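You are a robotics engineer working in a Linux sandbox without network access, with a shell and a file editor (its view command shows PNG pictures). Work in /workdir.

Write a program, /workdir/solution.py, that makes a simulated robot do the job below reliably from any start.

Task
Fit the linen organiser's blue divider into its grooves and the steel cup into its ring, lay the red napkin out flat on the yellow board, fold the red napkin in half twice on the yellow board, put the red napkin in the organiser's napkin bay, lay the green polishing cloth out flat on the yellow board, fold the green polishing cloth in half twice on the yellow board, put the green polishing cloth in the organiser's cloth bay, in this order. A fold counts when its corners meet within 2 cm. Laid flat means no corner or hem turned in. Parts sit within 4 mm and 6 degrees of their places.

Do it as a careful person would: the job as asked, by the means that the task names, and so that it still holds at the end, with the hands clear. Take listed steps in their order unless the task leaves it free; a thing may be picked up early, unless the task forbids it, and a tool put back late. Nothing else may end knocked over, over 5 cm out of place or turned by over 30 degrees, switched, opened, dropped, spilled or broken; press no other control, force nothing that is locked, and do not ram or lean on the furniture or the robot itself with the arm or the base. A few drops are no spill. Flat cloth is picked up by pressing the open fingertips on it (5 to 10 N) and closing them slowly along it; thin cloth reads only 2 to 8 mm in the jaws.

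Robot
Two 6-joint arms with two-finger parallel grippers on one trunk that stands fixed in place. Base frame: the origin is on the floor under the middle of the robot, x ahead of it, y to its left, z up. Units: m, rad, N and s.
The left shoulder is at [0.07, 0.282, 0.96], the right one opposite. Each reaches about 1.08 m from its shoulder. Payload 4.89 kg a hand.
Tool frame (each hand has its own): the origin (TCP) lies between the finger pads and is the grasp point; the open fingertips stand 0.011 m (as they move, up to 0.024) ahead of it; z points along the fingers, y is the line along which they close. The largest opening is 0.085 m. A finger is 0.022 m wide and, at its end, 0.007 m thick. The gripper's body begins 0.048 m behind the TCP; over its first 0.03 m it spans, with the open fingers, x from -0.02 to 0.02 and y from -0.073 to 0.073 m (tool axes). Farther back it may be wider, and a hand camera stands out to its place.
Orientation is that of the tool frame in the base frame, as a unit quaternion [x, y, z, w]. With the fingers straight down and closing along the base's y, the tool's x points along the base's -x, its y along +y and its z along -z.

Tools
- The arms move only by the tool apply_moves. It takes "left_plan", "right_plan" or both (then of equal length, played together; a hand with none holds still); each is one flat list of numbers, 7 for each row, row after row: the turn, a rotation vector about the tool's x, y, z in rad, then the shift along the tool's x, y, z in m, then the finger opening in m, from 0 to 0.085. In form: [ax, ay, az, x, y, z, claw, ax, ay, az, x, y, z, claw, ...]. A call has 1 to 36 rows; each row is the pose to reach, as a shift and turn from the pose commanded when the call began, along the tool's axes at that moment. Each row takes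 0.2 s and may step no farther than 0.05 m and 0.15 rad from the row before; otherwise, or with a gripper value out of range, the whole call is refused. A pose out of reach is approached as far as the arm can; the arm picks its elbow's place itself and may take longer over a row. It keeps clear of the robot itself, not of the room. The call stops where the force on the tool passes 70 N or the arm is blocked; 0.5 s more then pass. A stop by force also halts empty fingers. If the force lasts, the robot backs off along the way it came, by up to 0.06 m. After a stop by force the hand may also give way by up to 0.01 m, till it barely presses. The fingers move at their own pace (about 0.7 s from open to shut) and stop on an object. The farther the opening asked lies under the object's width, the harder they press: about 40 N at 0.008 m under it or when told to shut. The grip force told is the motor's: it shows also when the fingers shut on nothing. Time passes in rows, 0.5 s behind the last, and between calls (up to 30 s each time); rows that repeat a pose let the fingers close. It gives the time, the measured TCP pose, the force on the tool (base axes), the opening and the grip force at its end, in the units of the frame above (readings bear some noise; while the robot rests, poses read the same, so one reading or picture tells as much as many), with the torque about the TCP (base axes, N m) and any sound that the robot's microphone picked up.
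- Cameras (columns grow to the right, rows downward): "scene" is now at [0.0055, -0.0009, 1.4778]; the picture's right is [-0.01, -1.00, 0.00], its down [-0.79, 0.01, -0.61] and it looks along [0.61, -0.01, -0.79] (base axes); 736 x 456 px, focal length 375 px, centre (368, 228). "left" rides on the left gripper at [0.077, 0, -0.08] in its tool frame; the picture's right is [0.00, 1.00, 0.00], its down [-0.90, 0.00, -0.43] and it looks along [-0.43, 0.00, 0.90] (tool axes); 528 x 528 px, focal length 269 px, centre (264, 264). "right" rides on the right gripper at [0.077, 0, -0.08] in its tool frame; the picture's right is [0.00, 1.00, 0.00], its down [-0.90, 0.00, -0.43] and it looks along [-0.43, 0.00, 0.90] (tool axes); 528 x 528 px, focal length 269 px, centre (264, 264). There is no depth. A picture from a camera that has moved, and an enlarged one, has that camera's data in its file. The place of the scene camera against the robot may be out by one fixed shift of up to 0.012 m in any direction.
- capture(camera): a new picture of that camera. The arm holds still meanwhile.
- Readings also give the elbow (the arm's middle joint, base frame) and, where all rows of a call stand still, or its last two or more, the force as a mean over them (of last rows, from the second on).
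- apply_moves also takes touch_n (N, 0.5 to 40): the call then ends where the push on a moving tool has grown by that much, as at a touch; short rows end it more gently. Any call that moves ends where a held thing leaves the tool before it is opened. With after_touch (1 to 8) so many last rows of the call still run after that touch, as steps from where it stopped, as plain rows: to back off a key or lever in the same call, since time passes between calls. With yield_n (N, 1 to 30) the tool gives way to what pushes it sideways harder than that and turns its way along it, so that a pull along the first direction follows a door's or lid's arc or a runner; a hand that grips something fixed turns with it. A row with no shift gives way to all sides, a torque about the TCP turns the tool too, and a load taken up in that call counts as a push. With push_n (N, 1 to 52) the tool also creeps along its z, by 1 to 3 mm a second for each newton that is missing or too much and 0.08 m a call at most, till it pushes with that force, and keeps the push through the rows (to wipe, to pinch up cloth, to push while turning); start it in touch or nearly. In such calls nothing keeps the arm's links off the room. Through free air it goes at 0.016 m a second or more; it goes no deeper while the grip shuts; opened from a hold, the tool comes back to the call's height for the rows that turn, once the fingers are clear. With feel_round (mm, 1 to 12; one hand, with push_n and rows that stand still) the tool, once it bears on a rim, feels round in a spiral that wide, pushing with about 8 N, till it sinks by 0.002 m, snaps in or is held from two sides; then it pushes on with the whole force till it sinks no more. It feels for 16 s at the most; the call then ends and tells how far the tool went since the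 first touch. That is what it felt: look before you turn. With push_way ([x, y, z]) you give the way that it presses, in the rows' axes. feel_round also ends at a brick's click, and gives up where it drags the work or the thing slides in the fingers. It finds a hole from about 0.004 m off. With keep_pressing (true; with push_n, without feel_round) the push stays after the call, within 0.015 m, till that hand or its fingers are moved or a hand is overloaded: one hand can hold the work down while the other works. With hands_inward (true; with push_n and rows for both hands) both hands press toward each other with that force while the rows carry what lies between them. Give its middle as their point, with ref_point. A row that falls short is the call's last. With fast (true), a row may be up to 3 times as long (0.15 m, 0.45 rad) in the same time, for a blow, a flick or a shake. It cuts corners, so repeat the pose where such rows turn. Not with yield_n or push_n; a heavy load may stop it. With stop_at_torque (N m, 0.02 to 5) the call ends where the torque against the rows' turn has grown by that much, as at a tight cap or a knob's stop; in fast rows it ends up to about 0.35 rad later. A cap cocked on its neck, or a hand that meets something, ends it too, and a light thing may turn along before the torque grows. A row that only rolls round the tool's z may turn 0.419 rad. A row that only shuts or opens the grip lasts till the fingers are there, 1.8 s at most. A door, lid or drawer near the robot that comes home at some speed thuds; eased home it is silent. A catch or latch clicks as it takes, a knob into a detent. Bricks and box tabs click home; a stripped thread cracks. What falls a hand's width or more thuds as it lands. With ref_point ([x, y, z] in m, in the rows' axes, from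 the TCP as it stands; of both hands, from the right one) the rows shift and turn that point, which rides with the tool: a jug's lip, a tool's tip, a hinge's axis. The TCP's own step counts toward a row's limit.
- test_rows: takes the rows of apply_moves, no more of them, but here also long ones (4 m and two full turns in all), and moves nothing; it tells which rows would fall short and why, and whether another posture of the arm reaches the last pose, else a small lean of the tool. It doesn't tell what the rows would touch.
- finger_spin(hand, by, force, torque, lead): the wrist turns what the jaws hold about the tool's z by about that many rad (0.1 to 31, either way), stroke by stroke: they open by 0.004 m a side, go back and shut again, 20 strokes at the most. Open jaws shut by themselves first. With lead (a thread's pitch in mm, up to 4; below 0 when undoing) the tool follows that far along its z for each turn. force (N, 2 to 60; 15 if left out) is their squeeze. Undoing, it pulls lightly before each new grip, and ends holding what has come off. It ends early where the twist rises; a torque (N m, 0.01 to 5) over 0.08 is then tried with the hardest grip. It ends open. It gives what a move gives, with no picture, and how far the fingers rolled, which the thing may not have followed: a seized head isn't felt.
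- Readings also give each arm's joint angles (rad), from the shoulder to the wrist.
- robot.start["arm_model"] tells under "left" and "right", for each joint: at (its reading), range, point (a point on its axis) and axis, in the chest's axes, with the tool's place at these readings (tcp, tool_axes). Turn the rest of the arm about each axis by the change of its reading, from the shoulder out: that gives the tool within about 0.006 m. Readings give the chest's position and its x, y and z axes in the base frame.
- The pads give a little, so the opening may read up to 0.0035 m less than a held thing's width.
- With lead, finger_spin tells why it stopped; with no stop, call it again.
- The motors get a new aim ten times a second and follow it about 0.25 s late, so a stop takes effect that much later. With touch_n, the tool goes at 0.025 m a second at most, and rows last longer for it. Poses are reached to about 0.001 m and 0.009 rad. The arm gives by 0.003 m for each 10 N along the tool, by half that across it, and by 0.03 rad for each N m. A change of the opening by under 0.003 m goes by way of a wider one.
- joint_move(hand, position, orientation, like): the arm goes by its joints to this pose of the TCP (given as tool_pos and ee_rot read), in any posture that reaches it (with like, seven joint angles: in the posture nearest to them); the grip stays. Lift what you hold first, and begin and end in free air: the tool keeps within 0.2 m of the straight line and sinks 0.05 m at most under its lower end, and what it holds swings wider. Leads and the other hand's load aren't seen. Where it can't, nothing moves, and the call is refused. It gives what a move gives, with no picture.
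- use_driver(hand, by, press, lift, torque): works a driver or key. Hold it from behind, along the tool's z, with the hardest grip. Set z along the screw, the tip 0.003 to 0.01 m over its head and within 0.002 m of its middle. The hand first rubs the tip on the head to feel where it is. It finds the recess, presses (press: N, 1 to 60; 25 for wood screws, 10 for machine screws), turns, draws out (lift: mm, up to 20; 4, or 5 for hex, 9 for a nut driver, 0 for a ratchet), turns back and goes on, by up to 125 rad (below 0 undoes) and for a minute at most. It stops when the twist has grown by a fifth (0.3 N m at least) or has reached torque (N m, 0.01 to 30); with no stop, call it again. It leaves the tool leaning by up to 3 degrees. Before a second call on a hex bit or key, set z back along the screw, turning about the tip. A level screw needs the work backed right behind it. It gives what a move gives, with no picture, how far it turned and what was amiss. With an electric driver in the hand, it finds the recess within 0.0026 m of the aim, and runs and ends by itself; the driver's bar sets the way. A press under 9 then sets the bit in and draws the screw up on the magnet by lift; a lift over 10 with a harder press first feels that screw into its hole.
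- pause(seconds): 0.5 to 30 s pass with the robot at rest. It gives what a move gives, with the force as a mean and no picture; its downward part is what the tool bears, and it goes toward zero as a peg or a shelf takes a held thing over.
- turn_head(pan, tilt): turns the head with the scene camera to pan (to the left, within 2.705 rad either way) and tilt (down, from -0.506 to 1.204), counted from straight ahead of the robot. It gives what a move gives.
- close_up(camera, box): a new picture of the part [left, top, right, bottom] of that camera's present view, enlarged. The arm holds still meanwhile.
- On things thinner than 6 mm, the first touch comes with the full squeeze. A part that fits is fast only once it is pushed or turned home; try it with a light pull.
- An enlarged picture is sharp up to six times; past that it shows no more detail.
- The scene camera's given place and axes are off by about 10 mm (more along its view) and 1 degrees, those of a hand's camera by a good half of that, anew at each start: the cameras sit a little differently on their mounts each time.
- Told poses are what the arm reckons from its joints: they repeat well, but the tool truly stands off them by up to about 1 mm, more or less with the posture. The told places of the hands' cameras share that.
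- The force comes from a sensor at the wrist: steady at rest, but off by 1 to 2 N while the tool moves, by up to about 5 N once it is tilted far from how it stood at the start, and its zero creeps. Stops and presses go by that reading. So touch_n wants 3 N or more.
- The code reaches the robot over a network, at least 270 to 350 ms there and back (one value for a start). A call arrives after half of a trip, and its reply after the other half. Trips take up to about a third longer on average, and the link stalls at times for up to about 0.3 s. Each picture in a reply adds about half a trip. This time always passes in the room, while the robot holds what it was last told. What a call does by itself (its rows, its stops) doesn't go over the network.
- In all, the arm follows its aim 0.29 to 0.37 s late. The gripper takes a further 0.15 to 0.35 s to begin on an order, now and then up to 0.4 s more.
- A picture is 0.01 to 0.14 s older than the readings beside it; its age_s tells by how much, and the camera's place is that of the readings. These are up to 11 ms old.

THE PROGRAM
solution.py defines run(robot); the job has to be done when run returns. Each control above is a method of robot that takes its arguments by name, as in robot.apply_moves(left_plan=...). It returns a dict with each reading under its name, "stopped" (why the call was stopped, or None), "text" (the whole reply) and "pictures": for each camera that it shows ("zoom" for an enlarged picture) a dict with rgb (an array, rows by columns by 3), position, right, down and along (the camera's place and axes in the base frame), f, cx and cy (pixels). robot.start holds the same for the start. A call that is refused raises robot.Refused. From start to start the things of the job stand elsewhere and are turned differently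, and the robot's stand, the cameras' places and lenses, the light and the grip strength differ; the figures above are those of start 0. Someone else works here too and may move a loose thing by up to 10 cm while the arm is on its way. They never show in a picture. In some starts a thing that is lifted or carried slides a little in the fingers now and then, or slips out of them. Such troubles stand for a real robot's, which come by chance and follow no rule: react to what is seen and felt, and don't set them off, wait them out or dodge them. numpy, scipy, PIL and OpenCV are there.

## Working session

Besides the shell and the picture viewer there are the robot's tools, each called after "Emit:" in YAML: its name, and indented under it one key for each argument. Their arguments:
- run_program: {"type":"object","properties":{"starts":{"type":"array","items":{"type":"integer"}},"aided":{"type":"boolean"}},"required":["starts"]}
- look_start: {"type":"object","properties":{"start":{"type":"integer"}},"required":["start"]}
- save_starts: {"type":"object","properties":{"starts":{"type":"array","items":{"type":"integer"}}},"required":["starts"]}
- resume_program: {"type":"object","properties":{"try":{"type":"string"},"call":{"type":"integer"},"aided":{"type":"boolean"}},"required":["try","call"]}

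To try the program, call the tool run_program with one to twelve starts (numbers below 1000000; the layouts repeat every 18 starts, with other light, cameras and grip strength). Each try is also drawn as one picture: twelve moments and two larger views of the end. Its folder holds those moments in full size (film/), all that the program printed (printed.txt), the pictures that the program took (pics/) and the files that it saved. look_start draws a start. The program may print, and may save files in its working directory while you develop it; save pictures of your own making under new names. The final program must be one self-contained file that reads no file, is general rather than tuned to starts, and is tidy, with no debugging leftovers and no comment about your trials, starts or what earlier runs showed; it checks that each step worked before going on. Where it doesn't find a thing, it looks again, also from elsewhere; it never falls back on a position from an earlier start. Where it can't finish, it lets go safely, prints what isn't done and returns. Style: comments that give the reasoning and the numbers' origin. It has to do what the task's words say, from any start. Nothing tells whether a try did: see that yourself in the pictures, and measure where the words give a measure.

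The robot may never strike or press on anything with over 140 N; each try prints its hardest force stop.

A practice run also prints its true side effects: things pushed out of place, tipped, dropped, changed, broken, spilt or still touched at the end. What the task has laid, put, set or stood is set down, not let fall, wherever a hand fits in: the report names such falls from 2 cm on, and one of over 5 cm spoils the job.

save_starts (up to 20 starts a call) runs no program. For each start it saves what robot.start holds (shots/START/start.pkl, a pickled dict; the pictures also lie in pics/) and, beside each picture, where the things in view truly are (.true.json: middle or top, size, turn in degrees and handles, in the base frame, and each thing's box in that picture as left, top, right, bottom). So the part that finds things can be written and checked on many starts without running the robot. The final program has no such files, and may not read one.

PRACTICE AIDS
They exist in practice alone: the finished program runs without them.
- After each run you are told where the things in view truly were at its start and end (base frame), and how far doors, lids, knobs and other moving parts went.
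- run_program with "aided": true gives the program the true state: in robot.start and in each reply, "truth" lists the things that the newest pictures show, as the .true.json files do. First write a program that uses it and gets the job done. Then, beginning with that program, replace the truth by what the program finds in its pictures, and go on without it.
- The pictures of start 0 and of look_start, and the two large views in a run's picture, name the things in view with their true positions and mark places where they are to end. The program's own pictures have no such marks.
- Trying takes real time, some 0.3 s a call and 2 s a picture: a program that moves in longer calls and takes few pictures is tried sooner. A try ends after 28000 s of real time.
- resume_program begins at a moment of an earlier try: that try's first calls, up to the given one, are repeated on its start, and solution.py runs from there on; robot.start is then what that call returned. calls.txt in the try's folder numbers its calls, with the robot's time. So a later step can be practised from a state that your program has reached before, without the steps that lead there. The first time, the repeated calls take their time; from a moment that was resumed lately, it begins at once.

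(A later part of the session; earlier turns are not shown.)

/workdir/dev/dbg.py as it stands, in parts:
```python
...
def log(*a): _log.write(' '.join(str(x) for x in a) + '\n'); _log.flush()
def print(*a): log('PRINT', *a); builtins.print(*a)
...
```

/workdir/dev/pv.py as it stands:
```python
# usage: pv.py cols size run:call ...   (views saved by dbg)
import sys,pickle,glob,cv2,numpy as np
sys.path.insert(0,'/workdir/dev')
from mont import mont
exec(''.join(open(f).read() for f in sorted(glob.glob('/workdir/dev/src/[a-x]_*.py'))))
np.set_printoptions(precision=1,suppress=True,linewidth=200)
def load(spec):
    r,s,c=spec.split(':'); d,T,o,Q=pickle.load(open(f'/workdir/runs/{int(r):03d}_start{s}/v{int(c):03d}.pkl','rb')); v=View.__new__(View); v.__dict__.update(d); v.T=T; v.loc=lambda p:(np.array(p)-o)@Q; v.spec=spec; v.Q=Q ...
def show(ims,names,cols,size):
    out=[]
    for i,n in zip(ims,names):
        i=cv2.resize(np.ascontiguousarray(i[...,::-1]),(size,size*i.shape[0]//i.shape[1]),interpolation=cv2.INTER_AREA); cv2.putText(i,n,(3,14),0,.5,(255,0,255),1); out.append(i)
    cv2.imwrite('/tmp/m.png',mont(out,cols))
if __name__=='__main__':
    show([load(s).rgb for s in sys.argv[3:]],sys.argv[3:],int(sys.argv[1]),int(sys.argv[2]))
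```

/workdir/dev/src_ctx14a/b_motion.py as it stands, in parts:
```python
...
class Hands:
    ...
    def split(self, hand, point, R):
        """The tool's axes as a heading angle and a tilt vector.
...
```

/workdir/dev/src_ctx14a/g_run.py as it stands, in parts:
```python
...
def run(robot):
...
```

```bash
cd /workdir/dev; cat src/e_parts.py; for f in dbg.py hooks.py t3.py x26.py x27.py sum.py st.py; do echo "### $f"; cat $f; done
```

```text
# ---------------------------------------------------------------- the divider and the cup

class Parts:
    """Fits the two rigid parts. Each has about 1 mm of play in its place."""

    BITE = .027     # how far the fingertips reach down past a part's top; the cup allows 0.028
    HOVER = .055    # the fingertips' height over the grasp, for the last look
    SAG = .021      # how far a part may slide down in the fingers before it is lost

    def __init__(self, hands, eyes):
        self.hands, self.eyes = hands, eyes
        self.keel = None        # the way from the held cup's mouth to its bottom, in the hand's axes
        self.foot = None        # if the cup has fallen, its mouth points away from this place

    def take(self, hand, point, R, least, most):
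        """Come down on a part and close on it. False if it is not there with the right width."""
        hands, claw = self.hands, self.hands.claw[hand]
        hands.go({hand: (point + UP * (self.BITE + .012), R, None)}, hold=1)
        hands.go({hand: (point, R, None)}, step=.005, hold=1, touch_n=6)
        if np.linalg.norm(hands.pos(hand) - point) < .003:
            hands.grip(0, hand)
            if least < hands.gap(hand) < most:
                return True
            hands.grip(claw, hand)
        hands.go({hand: (point + UP * self.HOVER, R, None)})
        return False

    def insert(self, hand, seat, R, depth):
        """Lower the held part into a pocket this deep, till the hand is at `seat`. True if it got there.

        The organiser is loose, and the divider turns in the fingers under 2 N at one end. Only a hand at
        rest feels so little. So the part sinks by steps of 3 mm, and on the rim it is led round till the force is gone.
        """
        hands = self.hands
        aim = seat + UP * (depth + self.SAG)
        for _ in range(2):      # the second move takes out what the first one missed
            hands.go({hand: (aim, R, None)}, step=.01, hold=3)
        free, tried = hands.force(hand)[2], np.zeros(3)
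        offsets = [spin(UP, turn * np.pi / 4) @ U * radius for radius in (.0012, .0024) for turn in range(8)]
        while hands.force(hand)[2] - free > .7 or aim[2] > seat[2] + depth - .002:
            if hands.force(hand)[2] - free <= .7:
                aim = aim - UP * .003
            elif offsets:
                tried = offsets.pop(0)
            else:
                return False
            if hands.go({hand: (aim + tried, R, None)}, step=.002, hold=4):
                return False
        hands.go({hand: (seat + tried - UP * .004, None, None)}, step=.004, touch_n=6)
        hands.press(hand, 10, 6)
        return hands.gap(hand) > .001 and hands.pos(hand)[2] - seat[2] < self.SAG

    def let_go(self, hand, claw):
        hands = self.hands
        hands.go({hand: (hands.pos(hand) + UP * .003, None, None)})
        hands.grip(claw, hand)
        hands.go({hand: (hands.pos(hand) + UP * self.HOVER, None, None)}, step=.02, hold=1)

    def put_back(self, hand, point, R, claw):
        """Stand a part where it was taken from, to take it anew."""
        hands = self.hands
        hands.go({hand: [(flat(hands.pos(hand)) + UP * (point[2] + self.HOVER), None, None),
                         (point + UP * self.HOVER, R, None), (point + UP * .035, R, None)]}, step=.025, hold=2)
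        hands.go({hand: (point - UP * .004, R, None)}, step=.004, touch_n=8)
        self.let_go(hand, claw)

    # The divider is held by its faces, with the camera on the side away from the robot: there the
    # camera rises as the hand leans out to reach the grooves.

    def divider_grasp(self, pose, offset, lean):
        turn = spin(UP, pose[2])
        height = DIVIDER_FOOT + 2 * DIVIDER[2] - self.BITE
        return flat(pose) + turn @ U * offset + UP * height, turn @ heading(-U, -lean)

    def divider_hold(self, pose):
        """The hand, and the most central and upright hold, that reaches both the divider and its grooves."""
        for lean, offset in ((0, 0), (.2, -.01), (.35, -.02), (.5, -.03), (.65, -.05), (.8, -.05)):
            for hand in (RIGHT, LEFT):
                holds = [self.divider_grasp(place, offset, lean) for place in (pose, self.eyes.organiser)]
                if all(self.hands.reaches(hand, point + UP * rise, R) for point, R in holds for rise in (0, self.HOVER)):
                    return hand, offset, lean
        raise Unfinished('no hand reaches both the divider and its grooves')

    def find_divider(self):
        for hand, place, way in ((LEFT, (-.05, .14, .26), U), (RIGHT, (.15, -.05, .30), V), (LEFT, (-.2, .05, .33), U)):
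            self.hands.park(*set(HANDS) - {hand})
            pose = self.eyes.look(hand, place, way).upright_divider(DIVIDER_FOOT)
            if pose is not None:
                return pose
        raise Unfinished('the divider was not found standing')

    def seat_divider(self, hand, offset, lean):
        """Carry the divider over its grooves, a little above the walls, and lower it in. True if it went in."""
        hands, eyes, rise = self.hands, self.eyes, UP * (WALL + self.SAG)
        height = hands.pos(hand)[2] + FLOOR - DIVIDER_FOOT
        hands.go({hand: (hands.pos(hand) + rise, None, None)}, step=.025)
        for _ in range(3):
            seat, R = self.divider_grasp(eyes.organiser, offset, lean)
            seat[2] = height
            hands.go({hand: (seat + rise, R, None)}, step=.025, hold=2)
            seen = eyes.read_labels([eyes.snap(hand)])
            if seen is None or not hands.holds(hand):
                return False
            if np.abs((seen - eyes.organiser) / [.004, .004, .03]).max() < 1:
                return self.insert(hand, seat, R, WALL - FLOOR)
            eyes.organiser = seen       # it has been moved
        return False

    def divider_seated(self, hand):
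        """Whether the divider's top edge runs between the labels and ends where it should."""
        view = self.eyes.snap(hand)
        seen = self.eyes.read_labels([view])
        return seen is not None and abs(view.divider_ends(seen, FLOOR)[1] - DIVIDER[0]) < .004

    def fit_divider(self):
        hands, eyes = self.hands, self.eyes
        pose = None
        for _ in range(8):
            pose = self.find_divider() if pose is None else pose
            hand, offset, lean = self.divider_hold(pose)
            hands.park(*set(HANDS) - {hand})
            point, R = self.divider_grasp(pose, offset, lean)
            hands.travel({hand: (point + UP * self.HOVER, R, .06)})
            view = eyes.snap(hand)
            aim, pose = pose, view.upright_divider(DIVIDER_FOOT)
            if pose is None or np.linalg.norm((pose - aim)[:2]) > .01:
                continue
            ends = view.divider_ends(pose, DIVIDER_FOOT)
            if abs(ends[1] - ends[0] - 2 * DIVIDER[0]) < .005:
                pose += spin(UP, pose[2]) @ U * ends.mean()
            point, R = self.divider_grasp(pose, offset, lean)
            if not self.take(hand, point, R, .001, .008):
                continue
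            point, R = hands.pos(hand), hands.rot(hand)
            if self.seat_divider(hand, (point - flat(pose)) @ spin(UP, pose[2]) @ U, lean):
                self.let_go(hand, .04)
                if self.divider_seated(hand):
                    return
            elif hands.holds(hand):
                self.put_back(hand, point, R, .06)
            eyes.find_organiser()
            pose = None
        raise Unfinished('the divider would not go into its grooves')

    # The cup is held across, with the hand leaning straight away from its arm's base if need be.

    def cup_grasp(self, hand, place, foot, lean):
        return flat(place) + UP * (foot + CUP_HEIGHT - self.BITE), heading(self.hands.outward(hand, place), lean)

    def cup_hold(self, place):
        for lean in (0, .15, .3, .45, .6):
            for hand in HANDS:
                holds = [self.cup_grasp(hand, at, TABLE, lean) for at in (place, self.eyes.in_organiser(RING))]
                if all(self.hands.reaches(hand, point + UP * rise, R) for point, R in holds for rise in (0, self.HOVER)):
                    return hand, lean
        raise Unfinished('no hand reaches both the cup and its ring')

    def find_cup(self):
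        """Where the cup is, the way its mouth points, and whether the green hem is at its wall.

        Only the cup's rim is a circle of its size in the same place from two sides.
        """
        for hand, middle, half in ((LEFT, (-.11, .17), .14), (LEFT, (-.1, .05), .25), (RIGHT, (.18, .05), .18)):
            self.hands.park(*set(HANDS) - {hand})
            views = [self.eyes.look(hand, (middle[0] - .06, middle[1] + side, .16 + half), U) for side in (-.05, .03)]
            (place, score), mouth = cup_rim(views, TABLE + CUP_HEIGHT, middle, half), UP
            found = score > .55
            if not found and self.foot is not None:
                place, mouth, score = lying_cup(views, middle, half)
                found, mouth = score > .28, mouth * np.sign(mouth @ (place - self.foot))
            if found:
                cloth, rim = views[1].cloth('green'), place + flat(mouth) * CUP_HEIGHT / 2
                return place, mouth, cloth is not None and np.linalg.norm(cloth - rim, axis=1).min() < CUP_RADIUS + .008
        raise Unfinished('the cup was not found')

    def take_cup(self, hand, place, R):
        """Aim anew from right above the cup and take it. Returns the grasp point, or None."""
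        hands, height = self.hands, ground(place) + CUP_HEIGHT
        hands.park(*set(HANDS) - {hand})
        hands.travel({hand: (place + UP * (height - self.BITE + self.HOVER), R, OPEN)})
        place, score = cup_rim([self.eyes.snap(hand)], height, place, .012, .0004)
        point, self.keel = place + UP * (height - self.BITE), -UP @ R
        return point if score > .45 and self.take(hand, point, R, .044, .054) else None

    def lead_cup(self, hand, goals, **options):
        """Move the cup, unless it has slipped out. True if it is still held."""
        hands = self.hands
        if hands.gap(hand) > .04:
            hands.go({hand: goals}, **options)
            self.foot = hands.pos(hand) + hands.rot(hand) @ self.keel * .3
        return hands.gap(hand) > .04

    def set_down_cup(self, hand, R, height):
        """Put the cup on a free spot of the board, where the fingertips are about this high."""
        spot = np.array([-.07, .04, height])
        beside = np.array([self.hands.pos(hand)[0], spot[1], .06])      # the board's edge is crossed away from the cloths
        self.lead_cup(hand, [(beside, None, None), (flat(spot) + UP * .056, R, None)], step=.015, hold=1)
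        self.lead_cup(hand, (spot - UP * .012, None, None), step=.004, touch_n=5)
        self.let_go(hand, OPEN)

    def draw_cup(self, place):
        """Hold the green cloth down with the right hand, and draw the lying cup out from under its hem."""
        hands, pin, away = self.hands, place + np.array([-.06, -.11, TABLE]), np.array([0, -.06, .1])
        hands.travel({RIGHT: (pin + away, heading(V, .6), .02)}, hold=0)
        hands.go({RIGHT: [(pin + UP * height, None, None) for height in (.025, .015, .008)]}, hold=1)
        hands.press(RIGHT, 8, 6)
        self.lead_cup(LEFT, [(hands.pos(LEFT) + U * x + UP * .012, None, None) for x in (.04, .125)], step=.005, touch_n=8)
        hands.go({RIGHT: (pin + away, None, None)}, step=.025)
        hands.park(RIGHT)

    def free_cup(self, place):
        """A hem that is caught on the cup would come along with it, but it slides off over the rim.

        So tip the cup toward the cloth, draw it away, and stand it on the board.
        """
        hands = self.hands
        lean = next((lean for lean in (.5, .4, .3) if hands.reaches(LEFT, place + UP * .1, heading(-U, lean))), .2)
        R, tilt = heading(-U, lean), lean + .9      # past a lean of 0.9 the forearm nears the table
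        point = self.take_cup(LEFT, place, R)
        if point is None:
            return
        edge = flat(point) - U * CUP_RADIUS + UP * TABLE
        turns = [(part, spin(-V, tilt * part)) for part in np.linspace(0, 1, 15)]
        if self.lead_cup(LEFT, [(edge + UP * .003 + np.array([.04, 0, .012]) * part + turn @ (point - edge), turn @ R, None)
                                for part, turn in turns]):
            self.draw_cup(place)
        self.set_down_cup(LEFT, R, CUP_HEIGHT - self.BITE)

    def raise_cup(self, place, mouth, caught):
        """Stand up a fallen cup. It is taken from its mouth's side, so that the hand ends up above it.

        If no hand gets there, it is taken from above, and laid down with its mouth toward the robot.
        """
        hands, middle = self.hands, place + UP * (ground(place) + CUP_RADIUS)
        for hand, way, lean in ((LEFT, mouth, -.9), (RIGHT, mouth, -.9), (LEFT, -mouth, 0), (RIGHT, -mouth, 0)):
            R = heading(way, lean)
            point = middle + (R[:, 2] - mouth * np.sin(lean)) * .008
            if all(hands.reaches(hand, point + UP * rise, R) for rise in (0, self.HOVER)):
                break
        else:
            raise Unfinished('no hand reaches the fallen cup')
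        hands.park(*set(HANDS) - {hand})
        hands.travel({hand: (point + UP * self.HOVER, R, OPEN)})
        if not self.take(hand, point, R, .044, .054):
            return
        self.keel = -mouth @ R
        if self.lead_cup(hand, (flat(point) + UP * .043, None, None), step=.01) and caught and hand == LEFT and lean:
            self.draw_cup(place)
        if lean:
            self.set_down_cup(hand, heading(U + V, np.pi / 2 + lean), CUP_HEIGHT / 2)
        else:
            self.set_down_cup(hand, heading(U), CUP_RADIUS - .008)

    def seat_cup(self, place):
        """Take the standing cup to its ring. True if it is seen there afterwards."""
        hands, eyes = self.hands, self.eyes
        eyes.find_organiser()
        hand, lean = self.cup_hold(place)
        R = self.cup_grasp(hand, place, TABLE, lean)[1]
        point = self.take_cup(hand, place, R)
        if point is None:
            return False
        seat, turned = self.cup_grasp(hand, eyes.in_organiser(RING), FLOOR, lean)
        rise = UP * (RING_TOP + self.SAG)
        if not self.lead_cup(hand, [(flat(point) + UP * seat[2] + rise, None, None), (seat + rise, turned, None)],
                             step=.02, hold=1):
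            self.let_go(hand, OPEN)
            return False
        if not self.insert(hand, seat, turned, RING_TOP - FLOOR):
            self.put_back(hand, point, R, OPEN)
            return False
        self.let_go(hand, OPEN)
        place, score = cup_rim([eyes.snap(hand)], FLOOR + CUP_HEIGHT, seat, .012, .0004)
        eyes.find_organiser()
        return score > .45 and np.linalg.norm(place - eyes.in_organiser(RING)) < .005

    def fit_cup(self):
        for _ in range(10):
            place, mouth, caught = self.find_cup()
            if not mouth[2]:
                self.raise_cup(place, mouth, caught)
            elif caught:
                self.free_cup(place)
            elif self.seat_cup(place):
                return
        raise Unfinished('the cup would not go into its ring')
### dbg.py
# ---- dev hooks
import os, re, pickle, functools, traceback, builtins
np.set_printoptions(precision=1, suppress=True, linewidth=200)
_log = open('log.txt', 'a'); D = {'truth': {}, 'n': 0, 'depth': 0}
def log(*a): _log.write(' '.join(str(x) for x in a) + '\n'); _log.flush()
def print(*a): log('PRINT', *a); builtins.print(*a)
def start_no(): return int(re.search(r'start(\d+)', os.getcwd()).group(1))
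def next_variant():
    q = open('/workdir/dev/queue').read().split(); open('/workdir/dev/queue', 'w').write(' '.join(q[1:])); log('VARIANT', q[0]); return q[0]
def fmt(x):
    if isinstance(x, np.ndarray): return '[' + ','.join('%.1f' % (1000 * v) for v in x.ravel()) + ']' if x.size <= 12 and x.shape != (3, 3) else '.'
    if isinstance(x, (float, np.floating)): return '%.4g' % x
    if isinstance(x, (tuple, list)): return '(' + ' '.join(fmt(v) for v in x) + ')' if len(x) < 9 else '..'
    if isinstance(x, dict): return '{' + ' '.join(f'{k}:{fmt(v)}' for k, v in x.items()) + '}'
    if isinstance(x, (str, int, bool, np.bool_)) or x is None: return str(x)
    return '.'
def trace(cls, *names):
    for name in names:
        f = getattr(cls, name) if cls else globals()[name]
        def w(*a, f=f, name=name, **k):
            r = f(*a, **k); log('%4.0f c%d' % (D['hands'].last['clock'], D['n']), name, *[s for s in map(fmt, a) if s != '.'], '->', fmt(r)); return r
        setattr(cls, name, w) if cls else globals().__setitem__(name, w)
_call = Hands.call
def call(self, control, **a):
    D['hands'] = self; rep = _call(self, control, **a); D['n'] += 1
    for t in rep.get('truth') or []: D['truth'][t['name']] = t
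    for l in rep.get('text', '').split('\n'):
        if l and not l.startswith(('clock', 'left_', 'right_', 'chest', 'head pan', 'left joints allow', 'right joints allow')) and 'picture' not in l[:40] and l != 'taken' and 'stops so far' not in l and 'as much as' not in l and 'cx and cy' not in l: log('     c%d TEXT' % D['n'], l[:170])
    return rep
Hands.call = call
_snap = Eyes.snap
def snap(self, camera):
    v = _snap(self, camera); D['eyes'] = self
    pickle.dump((v.__dict__, dict(D['truth']), self.hands.origin, self.hands.axes), open('v%03d.pkl' % D['n'], 'wb')); return v
Eyes.snap = snap
def true(name):
    t = D['truth'].get(name); h = D['hands']
    if t: log('     TRUE', name, fmt(h.local(t.get('centre') or t['top'])), 'yaw %.1f' % np.degrees(wrap(np.radians(t['yaw']) - bearing(h.axes[:, 0]), np.pi)), 'tilt', t.get('tilt'))
def save_state(eyes): pickle.dump((eyes.hands.origin, eyes.hands.axes, eyes.mounts, eyes.organiser, eyes.hands.offset, eyes.edge), open(f'/workdir/dev/state/{start_no()}.pkl', 'wb'))
def load_state(eyes): eyes.hands.origin, eyes.hands.axes, eyes.mounts, eyes.organiser, eyes.hands.offset, eyes.edge = (pickle.load(open(f'/workdir/dev/state/{start_no()}.pkl', 'rb')) + (eyes.hands.offset, -.177))[:6]
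RED_, GREEN_ = 'red napkin', 'green polishing cloth'
def tcloth(name, tag=''):
    t = D['truth'].get(name); h = D['hands']
    if not t: return
    c = h.local(t['own_corners']); d = lambda i, j: round(1000 * np.linalg.norm(c[i] - c[j]))
    log('     TRUE', tag, name[:3], *['%d,%d,%d' % tuple((x * 1000).round()) for x in c], 'top', round((t['top_z'] - h.origin[2]) * 1000), 'open', t['lies_open'], '| 01,23:', d(0, 1), d(2, 3), '03,12:', d(0, 3), d(1, 2), '02,13:', d(0, 2), d(1, 3))
### hooks.py
NAME = [RED_]
def tc(tag):
    t = D['truth'].get(NAME[0]); h = D['hands']
    if not t: return
    c = h.local(t['own_corners'])
    log(' ', 'c%d' % D['n'], tag, *['%d,%d,%d' % tuple((x * 1000).round()) for x in c], 'top %d' % round((t['top_z'] - h.origin[2]) * 1000), *['%s %.1f' % (k[0], h.gap(k) * 1000) for k in HANDS if h.gap(k) < .01])
def after(cls, *names):
    for name in names:
        f = getattr(cls, name)
        def w(*a, f=f, name=name, **k):
            r = f(*a, **k); tc(name); return r
        setattr(cls, name, w)
after(Cloths, 'slide', 'scoop', 'draw_out', 'sweep')
_co = corners_of
def corners_of(o, a):
    c = _co(o, a); log('     seen', *['%d,%d' % tuple((x[:2] * 1000).round()) for x in c]); return c
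def result(tag):
    t = D['truth'].get(NAME[0]); h = D['hands']
    if not t: return
    c = h.local(t['own_corners']); d = lambda i, j: round(1000 * np.linalg.norm(c[i] - c[j]))
    if tag == 'flat': r = min(d(i, (i + 1) % 4) for i in range(4)), min(d(0, 2), d(1, 3))
    elif tag == 'f1': r = d(0, 3), d(1, 2), ' '.join('%d,%d' % tuple(((c[i] - c[j])[:2] * 1000).round()) for i, j in ((0, 3), (1, 2)))
    else: r = max(d(i, j) for i in range(4) for j in range(4)), ' '.join('%d,%d' % tuple(((x - c.mean(0))[:2] * 1000).round()) for x in c)
    log('RES', NAME[0][:3], tag, 'c%d' % D['n'], *r, 'top', round((t['top_z'] - h.origin[2]) * 1000))
def results(name, tag):
    f = getattr(Cloths, name)
    def w(self, colour):
        NAME[0] = RED_ if colour == 'red' else GREEN_
        try: f(self, colour)
        finally: result(tag)
    setattr(Cloths, name, w)
STEPS = ('lay_out', 'fold_once', 'fold_again', 'stow')
for n_, t_ in zip(STEPS, ('flat', 'f1', 'f2', 'bay')): results(n_, t_)
def cloth_steps(cloths, colour, first=0):
    if first: cloths.look(colour)
    for n in STEPS[first:]: getattr(cloths, n)(colour)
def setup(robot):
    hands = Hands(robot); eyes = Eyes(hands); load_state(eyes); D['hands'] = hands
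    for k in HANDS:
        if hands.gap(k) < .008: hands.claw[k] = 0.
    return hands, eyes, Cloths(hands, eyes)
_carry = Cloths.carry
def carry(self, *a, **k):
    r = _carry(self, *a, **k)
    if r: log('RES carry stopped', r)
    if VERB: tc('carry')
    return r
Cloths.carry = carry; VERB = []
### t3.py
trace(Parts, 'put_back', 'free_cup', 'divider_seated', 'insert', 'raise_cup')
trace(Cloths, 'retreat', 'hop')
def then(cls, name, g):
    f = getattr(cls, name)
    def w(self): f(self); g(self)
    setattr(cls, name, w)
then(Eyes, 'survey', lambda e: (save_state(e), log('RES edge', fmt(e.edge), fmt(e.hands.offset[LEFT]))))
then(Parts, 'fit_divider', lambda p: true('divider'))
then(Parts, 'fit_cup', lambda p: (true('straw cup'), save_state(p.eyes), log('RES parts c%d' % D['n'])))
_run = run
def run(robot):
    try: _run(robot)
    except Exception: log('RES', traceback.format_exc()[-500:])
_stow = Cloths.stow
def stow(self, colour):
    VERB.append(1)
    try: _stow(self, colour)
    finally: VERB.clear()
Cloths.stow = stow
### x26.py
# lay-down variants in each stow, with pictures
def offs(tag):
    t = D['truth'].get(NAME[0]); h = D['hands']; c = h.local(t['own_corners'])
    R = h.rot(RIGHT); w = unit(flat(R[:, 2])); A = np.array([np.cross(w, UP), w, UP])
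    log('LAY', NAME[0][:3], tag, 'c%d' % D['n'], round(1000 * np.linalg.norm(c[:, None] - c, axis=2).max()), *['%d,%d' % tuple((A @ (x - c[3]) * 1000).round()[:2]) for x in c[:3]], 'end %d' % (1000 * w @ (c.mean(0) - h.pos(RIGHT))))
_lay_down = Cloths.lay_down
def lay_down(self, colour):
    y = _lay_down(self, colour); offs('0 wall'); return y
Cloths.lay_down = lay_down
_sc = Cloths.scoop
def scoop(self, hand, u, *a):
    r = _sc(self, hand, u, *a)
    if a: offs('- scoop')
    return r
Cloths.scoop = scoop
_stowed = Cloths.stowed
Cloths.stowed = lambda self, c, v: _stowed(self, c, v) or log('RES stowed -> False') or True
### x27.py
_do = Cloths.draw_out
def draw_out(self, *h):
    tc('placed'); return _do(self, *h)
Cloths.draw_out = draw_out
_grip = Hands.grip
def grip(self, claw, *h):
    _grip(self, claw, *h)
    if claw == 0 and self.gap(h[0]) > .0045 and self.gap(h[0]) < .02 and 'red' in NAME[0] + 'red' and D['n'] > 100: log('     gap after grip', fmt(self.gap(h[0])))
Hands.grip = grip
### sum.py
# usage: sum.py run : one line of results a start, then the oddities
import sys,glob,re
for d in sorted(glob.glob(f'/workdir/runs/{int(sys.argv[1]):03d}_*')):
    s=int(d.split('start')[1]); out=[]; odd=[]
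    for l in open(d+'/log.txt',errors='ignore'):
        w=l.split()
        if re.match(r'RES (red|gre) ',l):
            out.append((('| ' if w[2]=='flat' else '')+f'{w[2]}@{w[3][1:]} '+{'flat':w[4],'f1':' '.join(w[6:8])}.get(w[2],w[4])+f' t{w[-1]}'))
        elif l.startswith('RES parts'): out.append('parts@'+w[2][1:])
        elif 'arch' in w[2:3]: out.append('A')
        elif re.search('TEXT|PRINT|put_back|retreat|-> False|Error|Unfinished|stopped',l): odd.append(re.sub(' hand out of reach, approached as far as the arm can','',l.strip())[:110])
    print(s,f'L{s%18}',' '.join(out))
    for l in odd[:3]+odd[3:][-1:]: print('      ',l)
### st.py
# usage: st.py run... : corner offsets (from c0) through the stowing
import sys,glob,re,numpy as np
for r in sys.argv[1:]:
  for d in sorted(glob.glob(f'/workdir/runs/{int(r):03d}_*')):
    on=False
    for l in open(d+'/log.txt',errors='ignore'):
        w=l.split()
        if re.match(r'RES (red|gre) f2',l):
            c=np.array([x.split(',') for x in w[5:9]],int); c=c[1:]-c[0]; on=True; out=[d[-3:],w[1],'f2',w[4],' '.join('%d,%d'%(x,y) for x,y in c),"t"+w[-1]]
        elif on and re.match(r'RES (red|gre) bay',l):
            c=np.array([x.split(',') for x in w[5:9]],int); c=c[1:]-c[0]; on=False; print(*out,'| BAY',w[4],' '.join('%d,%d'%tuple(x) for x in c),'t'+w[-1])
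        elif on and len(w)>6 and w[1] in('slide','scoop'):
            c=np.array([x.split(',') for x in w[2:6]],int); out+=[w[1][:2],round(np.linalg.norm(c[:,None]-c,axis=2).max())]
```

```bash
cd /workdir/dev; cat > sg.py <<'EOF'
# usage: sg.py run... : gap of the stow scoop against the result
import sys,glob,re,numpy as np
rows=[]
for r in sys.argv[1:]:
  for d in sorted(glob.glob(f'/workdir/runs/{int(r):03d}_*')):
    on=False
    for l in open(d+'/log.txt',errors='ignore'):
        w=l.split()
        if re.match(r'RES (red|gre) f2',l):
            c=np.array([x.split(',') for x in w[5:9]],int); c=c[1:]-c[0]; on=True; out=[r,d[-3:],w[1],'f2',w[4],' '.join('%d,%d'%(x,y) for x,y in c),"t"+w[-1]]; gap=0
        elif on and re.match(r'RES (red|gre) bay',l):
            on=False; rows.append((out[2],gap,' '.join(out),w[4]))
        elif on and len(w)>6 and w[1]=='scoop':
            gap=float(w[-1]) if w[-2]=='r' else 11
for c in ('red','gre'):
    for x in sorted(x for x in rows if x[0]==c): print(x[1],x[2],'->',x[3])
EOF
python3 sg.py 85 90 84 83 82 | awk '{print}' | grep -v "^[23]\.[0-9] " 
```

```text
4.0 84 187 red f2 9 6,6 4,0 5,-1 t25 -> 13
4.0 84 195 red f2 10 8,6 5,5 4,0 t33 -> 10
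4.0 85 184 red f2 7 4,-2 4,-1 0,-5 t34 -> 10
4.0 90 216 red f2 7 7,1 5,-1 1,-3 t32 -> 14
4.2 90 206 red f2 9 6,5 6,3 4,-4 t23 -> 11
4.3 90 205 red f2 11 8,-3 7,-8 5,-1 t30 -> 12
4.4 82 187 red f2 6 0,3 -2,1 2,0 t32 -> 11
4.5 85 176 red f2 13 13,1 6,-3 1,-2 t30 -> 15
4.5 85 185 red f2 9 6,7 4,5 2,-1 t33 -> 14
11 90 211 red f2 16 5,10 6,8 1,-5 t39 -> 73
4.0 82 183 gre f2 6 4,-3 0,-2 4,1 t36 -> 23
4.0 82 193 gre f2 9 3,-2 4,-6 5,0 t25 -> 13
4.0 82 199 gre f2 13 -2,-5 -10,-7 0,0 t30 -> 29
4.0 83 187 gre f2 20 6,3 -6,-6 9,7 t38 -> 24
4.0 83 199 gre f2 7 2,-2 -5,-2 -1,-1 t30 -> 13
4.0 84 187 gre f2 22 1,3 -6,-9 13,3 t26 -> 31
4.0 85 182 gre f2 9 8,3 6,1 5,-1 t26 -> 14
4.0 85 187 gre f2 9 8,0 5,-2 7,-2 t25 -> 15
4.0 85 199 gre f2 10 9,4 7,2 4,-2 t27 -> 14
4.0 90 205 gre f2 14 13,6 7,5 4,0 t34 -> 16
4.1 82 180 gre f2 7 4,-4 1,-5 4,0 t27 -> 16
4.1 83 173 gre f2 11 9,1 7,1 0,-2 t37 -> 15
4.1 83 180 gre f2 8 6,5 2,6 0,1 t35 -> 14
4.1 84 173 gre f2 14 -4,0 -5,-2 8,-1 t26 -> 27
4.4 82 187 gre f2 13 1,-1 -4,-4 7,2 t33 -> 22
4.4 82 191 gre f2 11 6,-3 -3,-7 -3,-1 t34 -> 19
4.4 82 196 gre f2 11 10,5 4,2 2,1 t35 -> 12
4.4 84 195 gre f2 12 0,6 -4,2 8,0 t28 -> 24
4.4 84 199 gre f2 16 -1,-4 -4,-8 9,1 t24 -> 25
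4.4 85 184 gre f2 11 9,7 6,4 9,0 t26 -> 22
4.4 85 191 gre f2 12 5,6 6,3 1,-5 t26 -> 19
4.4 90 188 gre f2 10 6,0 9,0 1,-5 t30 -> 10
4.4 90 202 gre f2 11 9,5 7,3 5,1 t26 -> 7
4.5 83 176 gre f2 12 11,4 4,3 4,1 t36 -> 16
4.5 85 176 gre f2 10 10,3 7,1 7,0 t26 -> 14
4.6 83 189 gre f2 18 2,-3 -7,-8 5,3 t33 -> 27
4.7 83 183 gre f2 6 2,-1 -3,-3 1,0 t31 -> 17
4.7 84 183 gre f2 11 2,-1 -4,-4 6,1 t37 -> 19
4.7 90 208 gre f2 10 4,2 7,2 1,-5 t26 -> 11
4.8 82 176 gre f2 7 7,0 5,-2 4,2 t28 -> 13
4.8 84 176 gre f2 15 -1,4 -4,-2 10,2 t27 -> 23
4.8 90 200 gre f2 9 10,-2 7,-2 3,-3 t29 -> 10
4.8 90 211 gre f2 10 6,8 5,5 6,-1 t26 -> 11
4.9 84 189 gre f2 17 -1,-6 -3,-13 8,0 t24 -> 18
6.8 90 206 gre f2 15 12,9 9,8 3,-2 t41 -> 26
7.0 84 186 gre f2 19 -1,5 -5,0 14,3 t23 -> 46
7.3 90 215 gre f2 10 7,7 5,5 4,-3 t43 -> 16
11 84 191 gre f2 18 -8,7 -1,5 6,-3 t26 -> 53
```

```bash
cd /workdir/dev; python3 sg.py 85 90 | awk '{print $1,$4,$6,$7,$10,$12}' | column -c 200; ls ../runs | tail -14
```

```text
088_start184
089_start184
090_start180
090_start188
090_start200
090_start202
090_start205
090_start206
090_start208
090_start211
090_start214
090_start215
090_start216
090_start217bash: column: command not found
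```

```bash
cd /workdir/dev; cat nv.py pk.py; for s in 211; do grep -n -A40 "RES red f1" ../runs/090_start$s/log.txt | cut -c1-150; done
```

```text
# usage: nv.py cols size run:start:call...  shows the first saved view at or after each call
import sys; sys.path.insert(0,'/workdir/dev')
from pv import *
def near(s):
    r,n,c=s.split(':'); k=[int(f[-7:-4]) for f in sorted(glob.glob(f'/workdir/runs/{int(r):03d}_start{n}/v*.pkl'))]; return f'{r}:{n}:{next((x for x in k if x>=int(c)),k[-1])}'
if __name__=='__main__':
    S=[near(s) for s in sys.argv[3:]]; show([load(s).rgb for s in S],S,int(sys.argv[1]),int(sys.argv[2]))
# usage: pk.py run... : plan views of the packets after f2 / in the bay
import sys,re; sys.path.insert(0,'/workdir/dev')
from nv import *
S=[]
for r in sys.argv[3:]:
  for d in sorted(glob.glob(f'/workdir/runs/{int(r):03d}_*')):
    for l in open(d+'/log.txt',errors='ignore'):
        m=re.match(r'RES (%s) (%s) c(\d+)'%(sys.argv[1],sys.argv[2]),l)
        if m: S.append((m[1],near(f"{r}:{d.split('start')[1]}:{m[3]}")))
ims=[]
for col,s in S:
    v=load(s); t=v.T['red napkin' if col=='red' else 'green polishing cloth']; H=.105 if 'f1' not in sys.argv[2] and 'flat' not in sys.argv[2] else .16; st=H/150
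    m=v.loc(t['centre']); im=v.plan(v.rgb,.008,m,H,st)[::-1].astype(np.uint8).copy()
    for i,c in enumerate(v.loc(t['own_corners'])):
        q=v.cast(v.pixels(c[None]),.008)[0]; cv2.putText(im,str(i),(int((q[0]-m[0]+H)/st)-3,int((H-q[1]+m[1])/st)+3),0,.35,(0,0,255),1)
    ims.append(im)
show(ims,[s for _,s in S],min(6,len(S)),260)
31:RES red f1 c211 4 3 -4,-1 -2,-2 top 15
32-  c216 slide -135,54,1 -130,-194,-6 -127,-193,-13 -134,51,1 top 16
33-     seen -126,-193 -3,-192 -10,57 -134,55
34-  c223 scoop -133,48,1 -129,-199,-2 -125,-200,-2 -133,46,1 top 16 l 2.4
35-  c225 placed -135,50,2 -129,60,12 -128,56,25 -133,46,1 top 41 l 2.0
36-  c227 draw_out -135,50,2 -129,60,2 -128,58,4 -134,45,1 top 39
37-     seen -146,-63 -11,-56 -8,71 -129,63
38-RES red f2 c230 16 -3,-3 2,7 3,5 -2,-8 top 39
39-  c240 slide 23,-86,2 29,-77,2 29,-79,5 24,-91,1 top 28
40-     seen 13,-201 139,-201 154,-76 30,-75
41-     gap after grip 0.0108
42-  c246 scoop 21,-91,2 23,-84,2 22,-88,5 22,-96,1 top 36
43-LAY red - scoop c246 12 -1,4 1,12 -1,8 end 90
44-  c247 carry 27,-138,78 30,-135,76 29,-132,84 30,-139,86 top 203
45-LAY red 0 wall c249 76 44,60 38,60 6,21 end 89
46-RES red bay c254 73 24,-22 24,-16 -15,16 -33,22 top 30
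47-     seen -407,19 -169,7 -143,262 -417,251
48-  c260 sweep -413,21,-24 -166,54,-3 -155,273,-3 -405,273,-33 top 12 l 2.8
49-  c263 sweep -303,-61,-3 -56,-2,1 -100,248,-3 -355,197,-3 top 9
50- 650 c264 hop [-187.0,21.8,0.0] -0.1029 -1 ((0 -0.005 0.04) (0.07 -0.05 0.04) (0.1 -0.035 0.012) (0.105 -0.035 0.004)) -> True
51-     seen -311,-69 -56,-1 -97,244 -359,197
52-  c270 slide -319,-133,-3 -65,-118,1 -66,137,1 -325,130,-3 top 8
53-     seen -326,-141 -64,-116 -65,138 -331,129
54-  c277 slide -119,-131,1 136,-119,1 137,139,1 -123,132,1 top 6
55-     seen -119,-128 137,-119 140,137 -119,133
56-RES gre flat c279 256 361 top 6
57-  c283 slide -118,-200,-14 138,-192,-15 145,59,1 -115,60,1 top 5
58-     seen -124,-205 133,-199 147,59 -112,62
59-  c290 scoop -115,-202,14 138,-193,-16 143,59,1 -118,56,1 top 14 l 2.0
60-  c295 scoop -117,-190,25 137,-197,10 140,56,1 -121,49,1 top 25 l 2.0 r 2.0
61-     seen -126,-65 -10,-73 -17,21 -121,30
62-     seen -29,-79 135,-68 139,31 -33,24
63-  c301 placed -125,-58,34 128,-59,31 131,-70,1 -129,-63,1 top 34 l 2.0 r 2.0
64-  c303 draw_out -127,-70,2 128,-67,3 131,-70,1 -129,-63,1 top 16
65-     seen -126,-68 132,-70 143,65 -126,68
66-RES gre f1 c306 7 4 2,-6 -3,3 top 16
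67-  c311 slide -140,60,2 -131,-194,-3 -133,-196,-9 -134,63,1 top 16
68-     seen -139,-204 7,-210 -9,69 -139,63
69-  c318 scoop -139,56,2 -130,-199,0 -131,-201,-1 -133,58,1 top 16 l 3.2
70-  c320 placed -140,58,2 -131,66,9 -135,60,29 -133,57,1 top 33 l 2.4
71-  c322 draw_out -140,58,3 -133,65,3 -135,63,4 -133,57,1 top 26
```

```bash
cd /workdir/dev; python3 nv.py 3 480 90:211:230 90:211:240 90:211:254 90:206:325 90:215:325 90:200:230; grep -n "RES gre f2" ../runs/090_start20[06]/log.txt ../runs/090_start215/log.txt;  grep -n "RES red f2" ../runs/090_start200/log.txt
```

```text
../runs/090_start200/log.txt:70:RES gre f2 c299 9 -5,2 5,0 2,0 -2,-1 top 29
../runs/090_start206/log.txt:72:RES gre f2 c301 15 -6,-4 6,5 3,4 -3,-6 top 41
../runs/090_start215/log.txt:71:RES gre f2 c287 10 -4,-2 3,5 1,3 0,-5 top 43
36:RES red f2 c204 6 -2,2 -1,1 0,-3 2,-1 top 25
```

View /tmp/m.png

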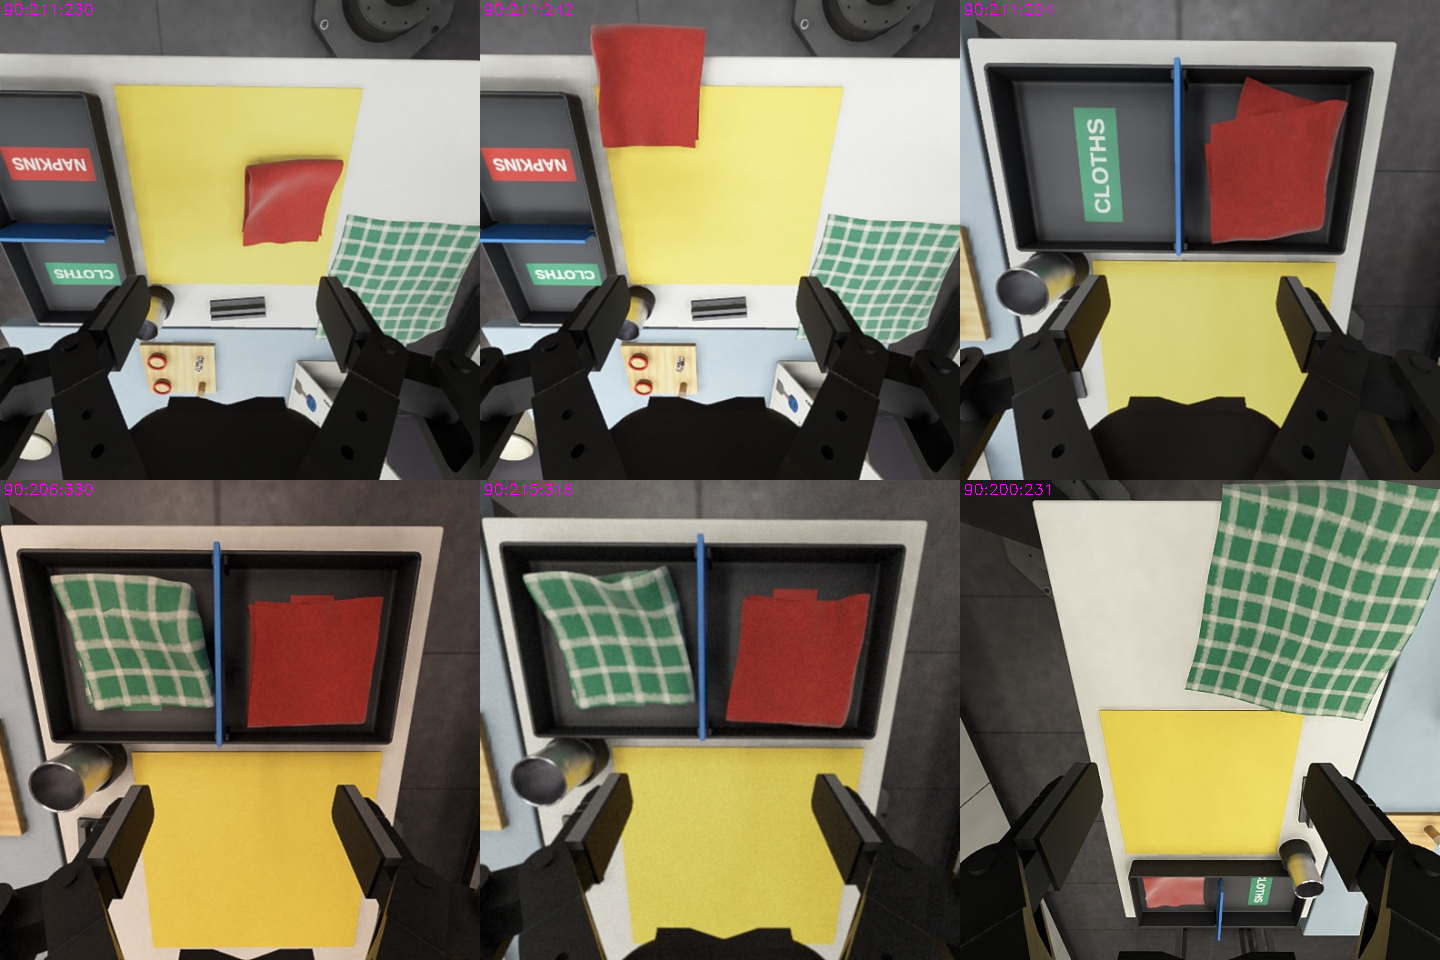

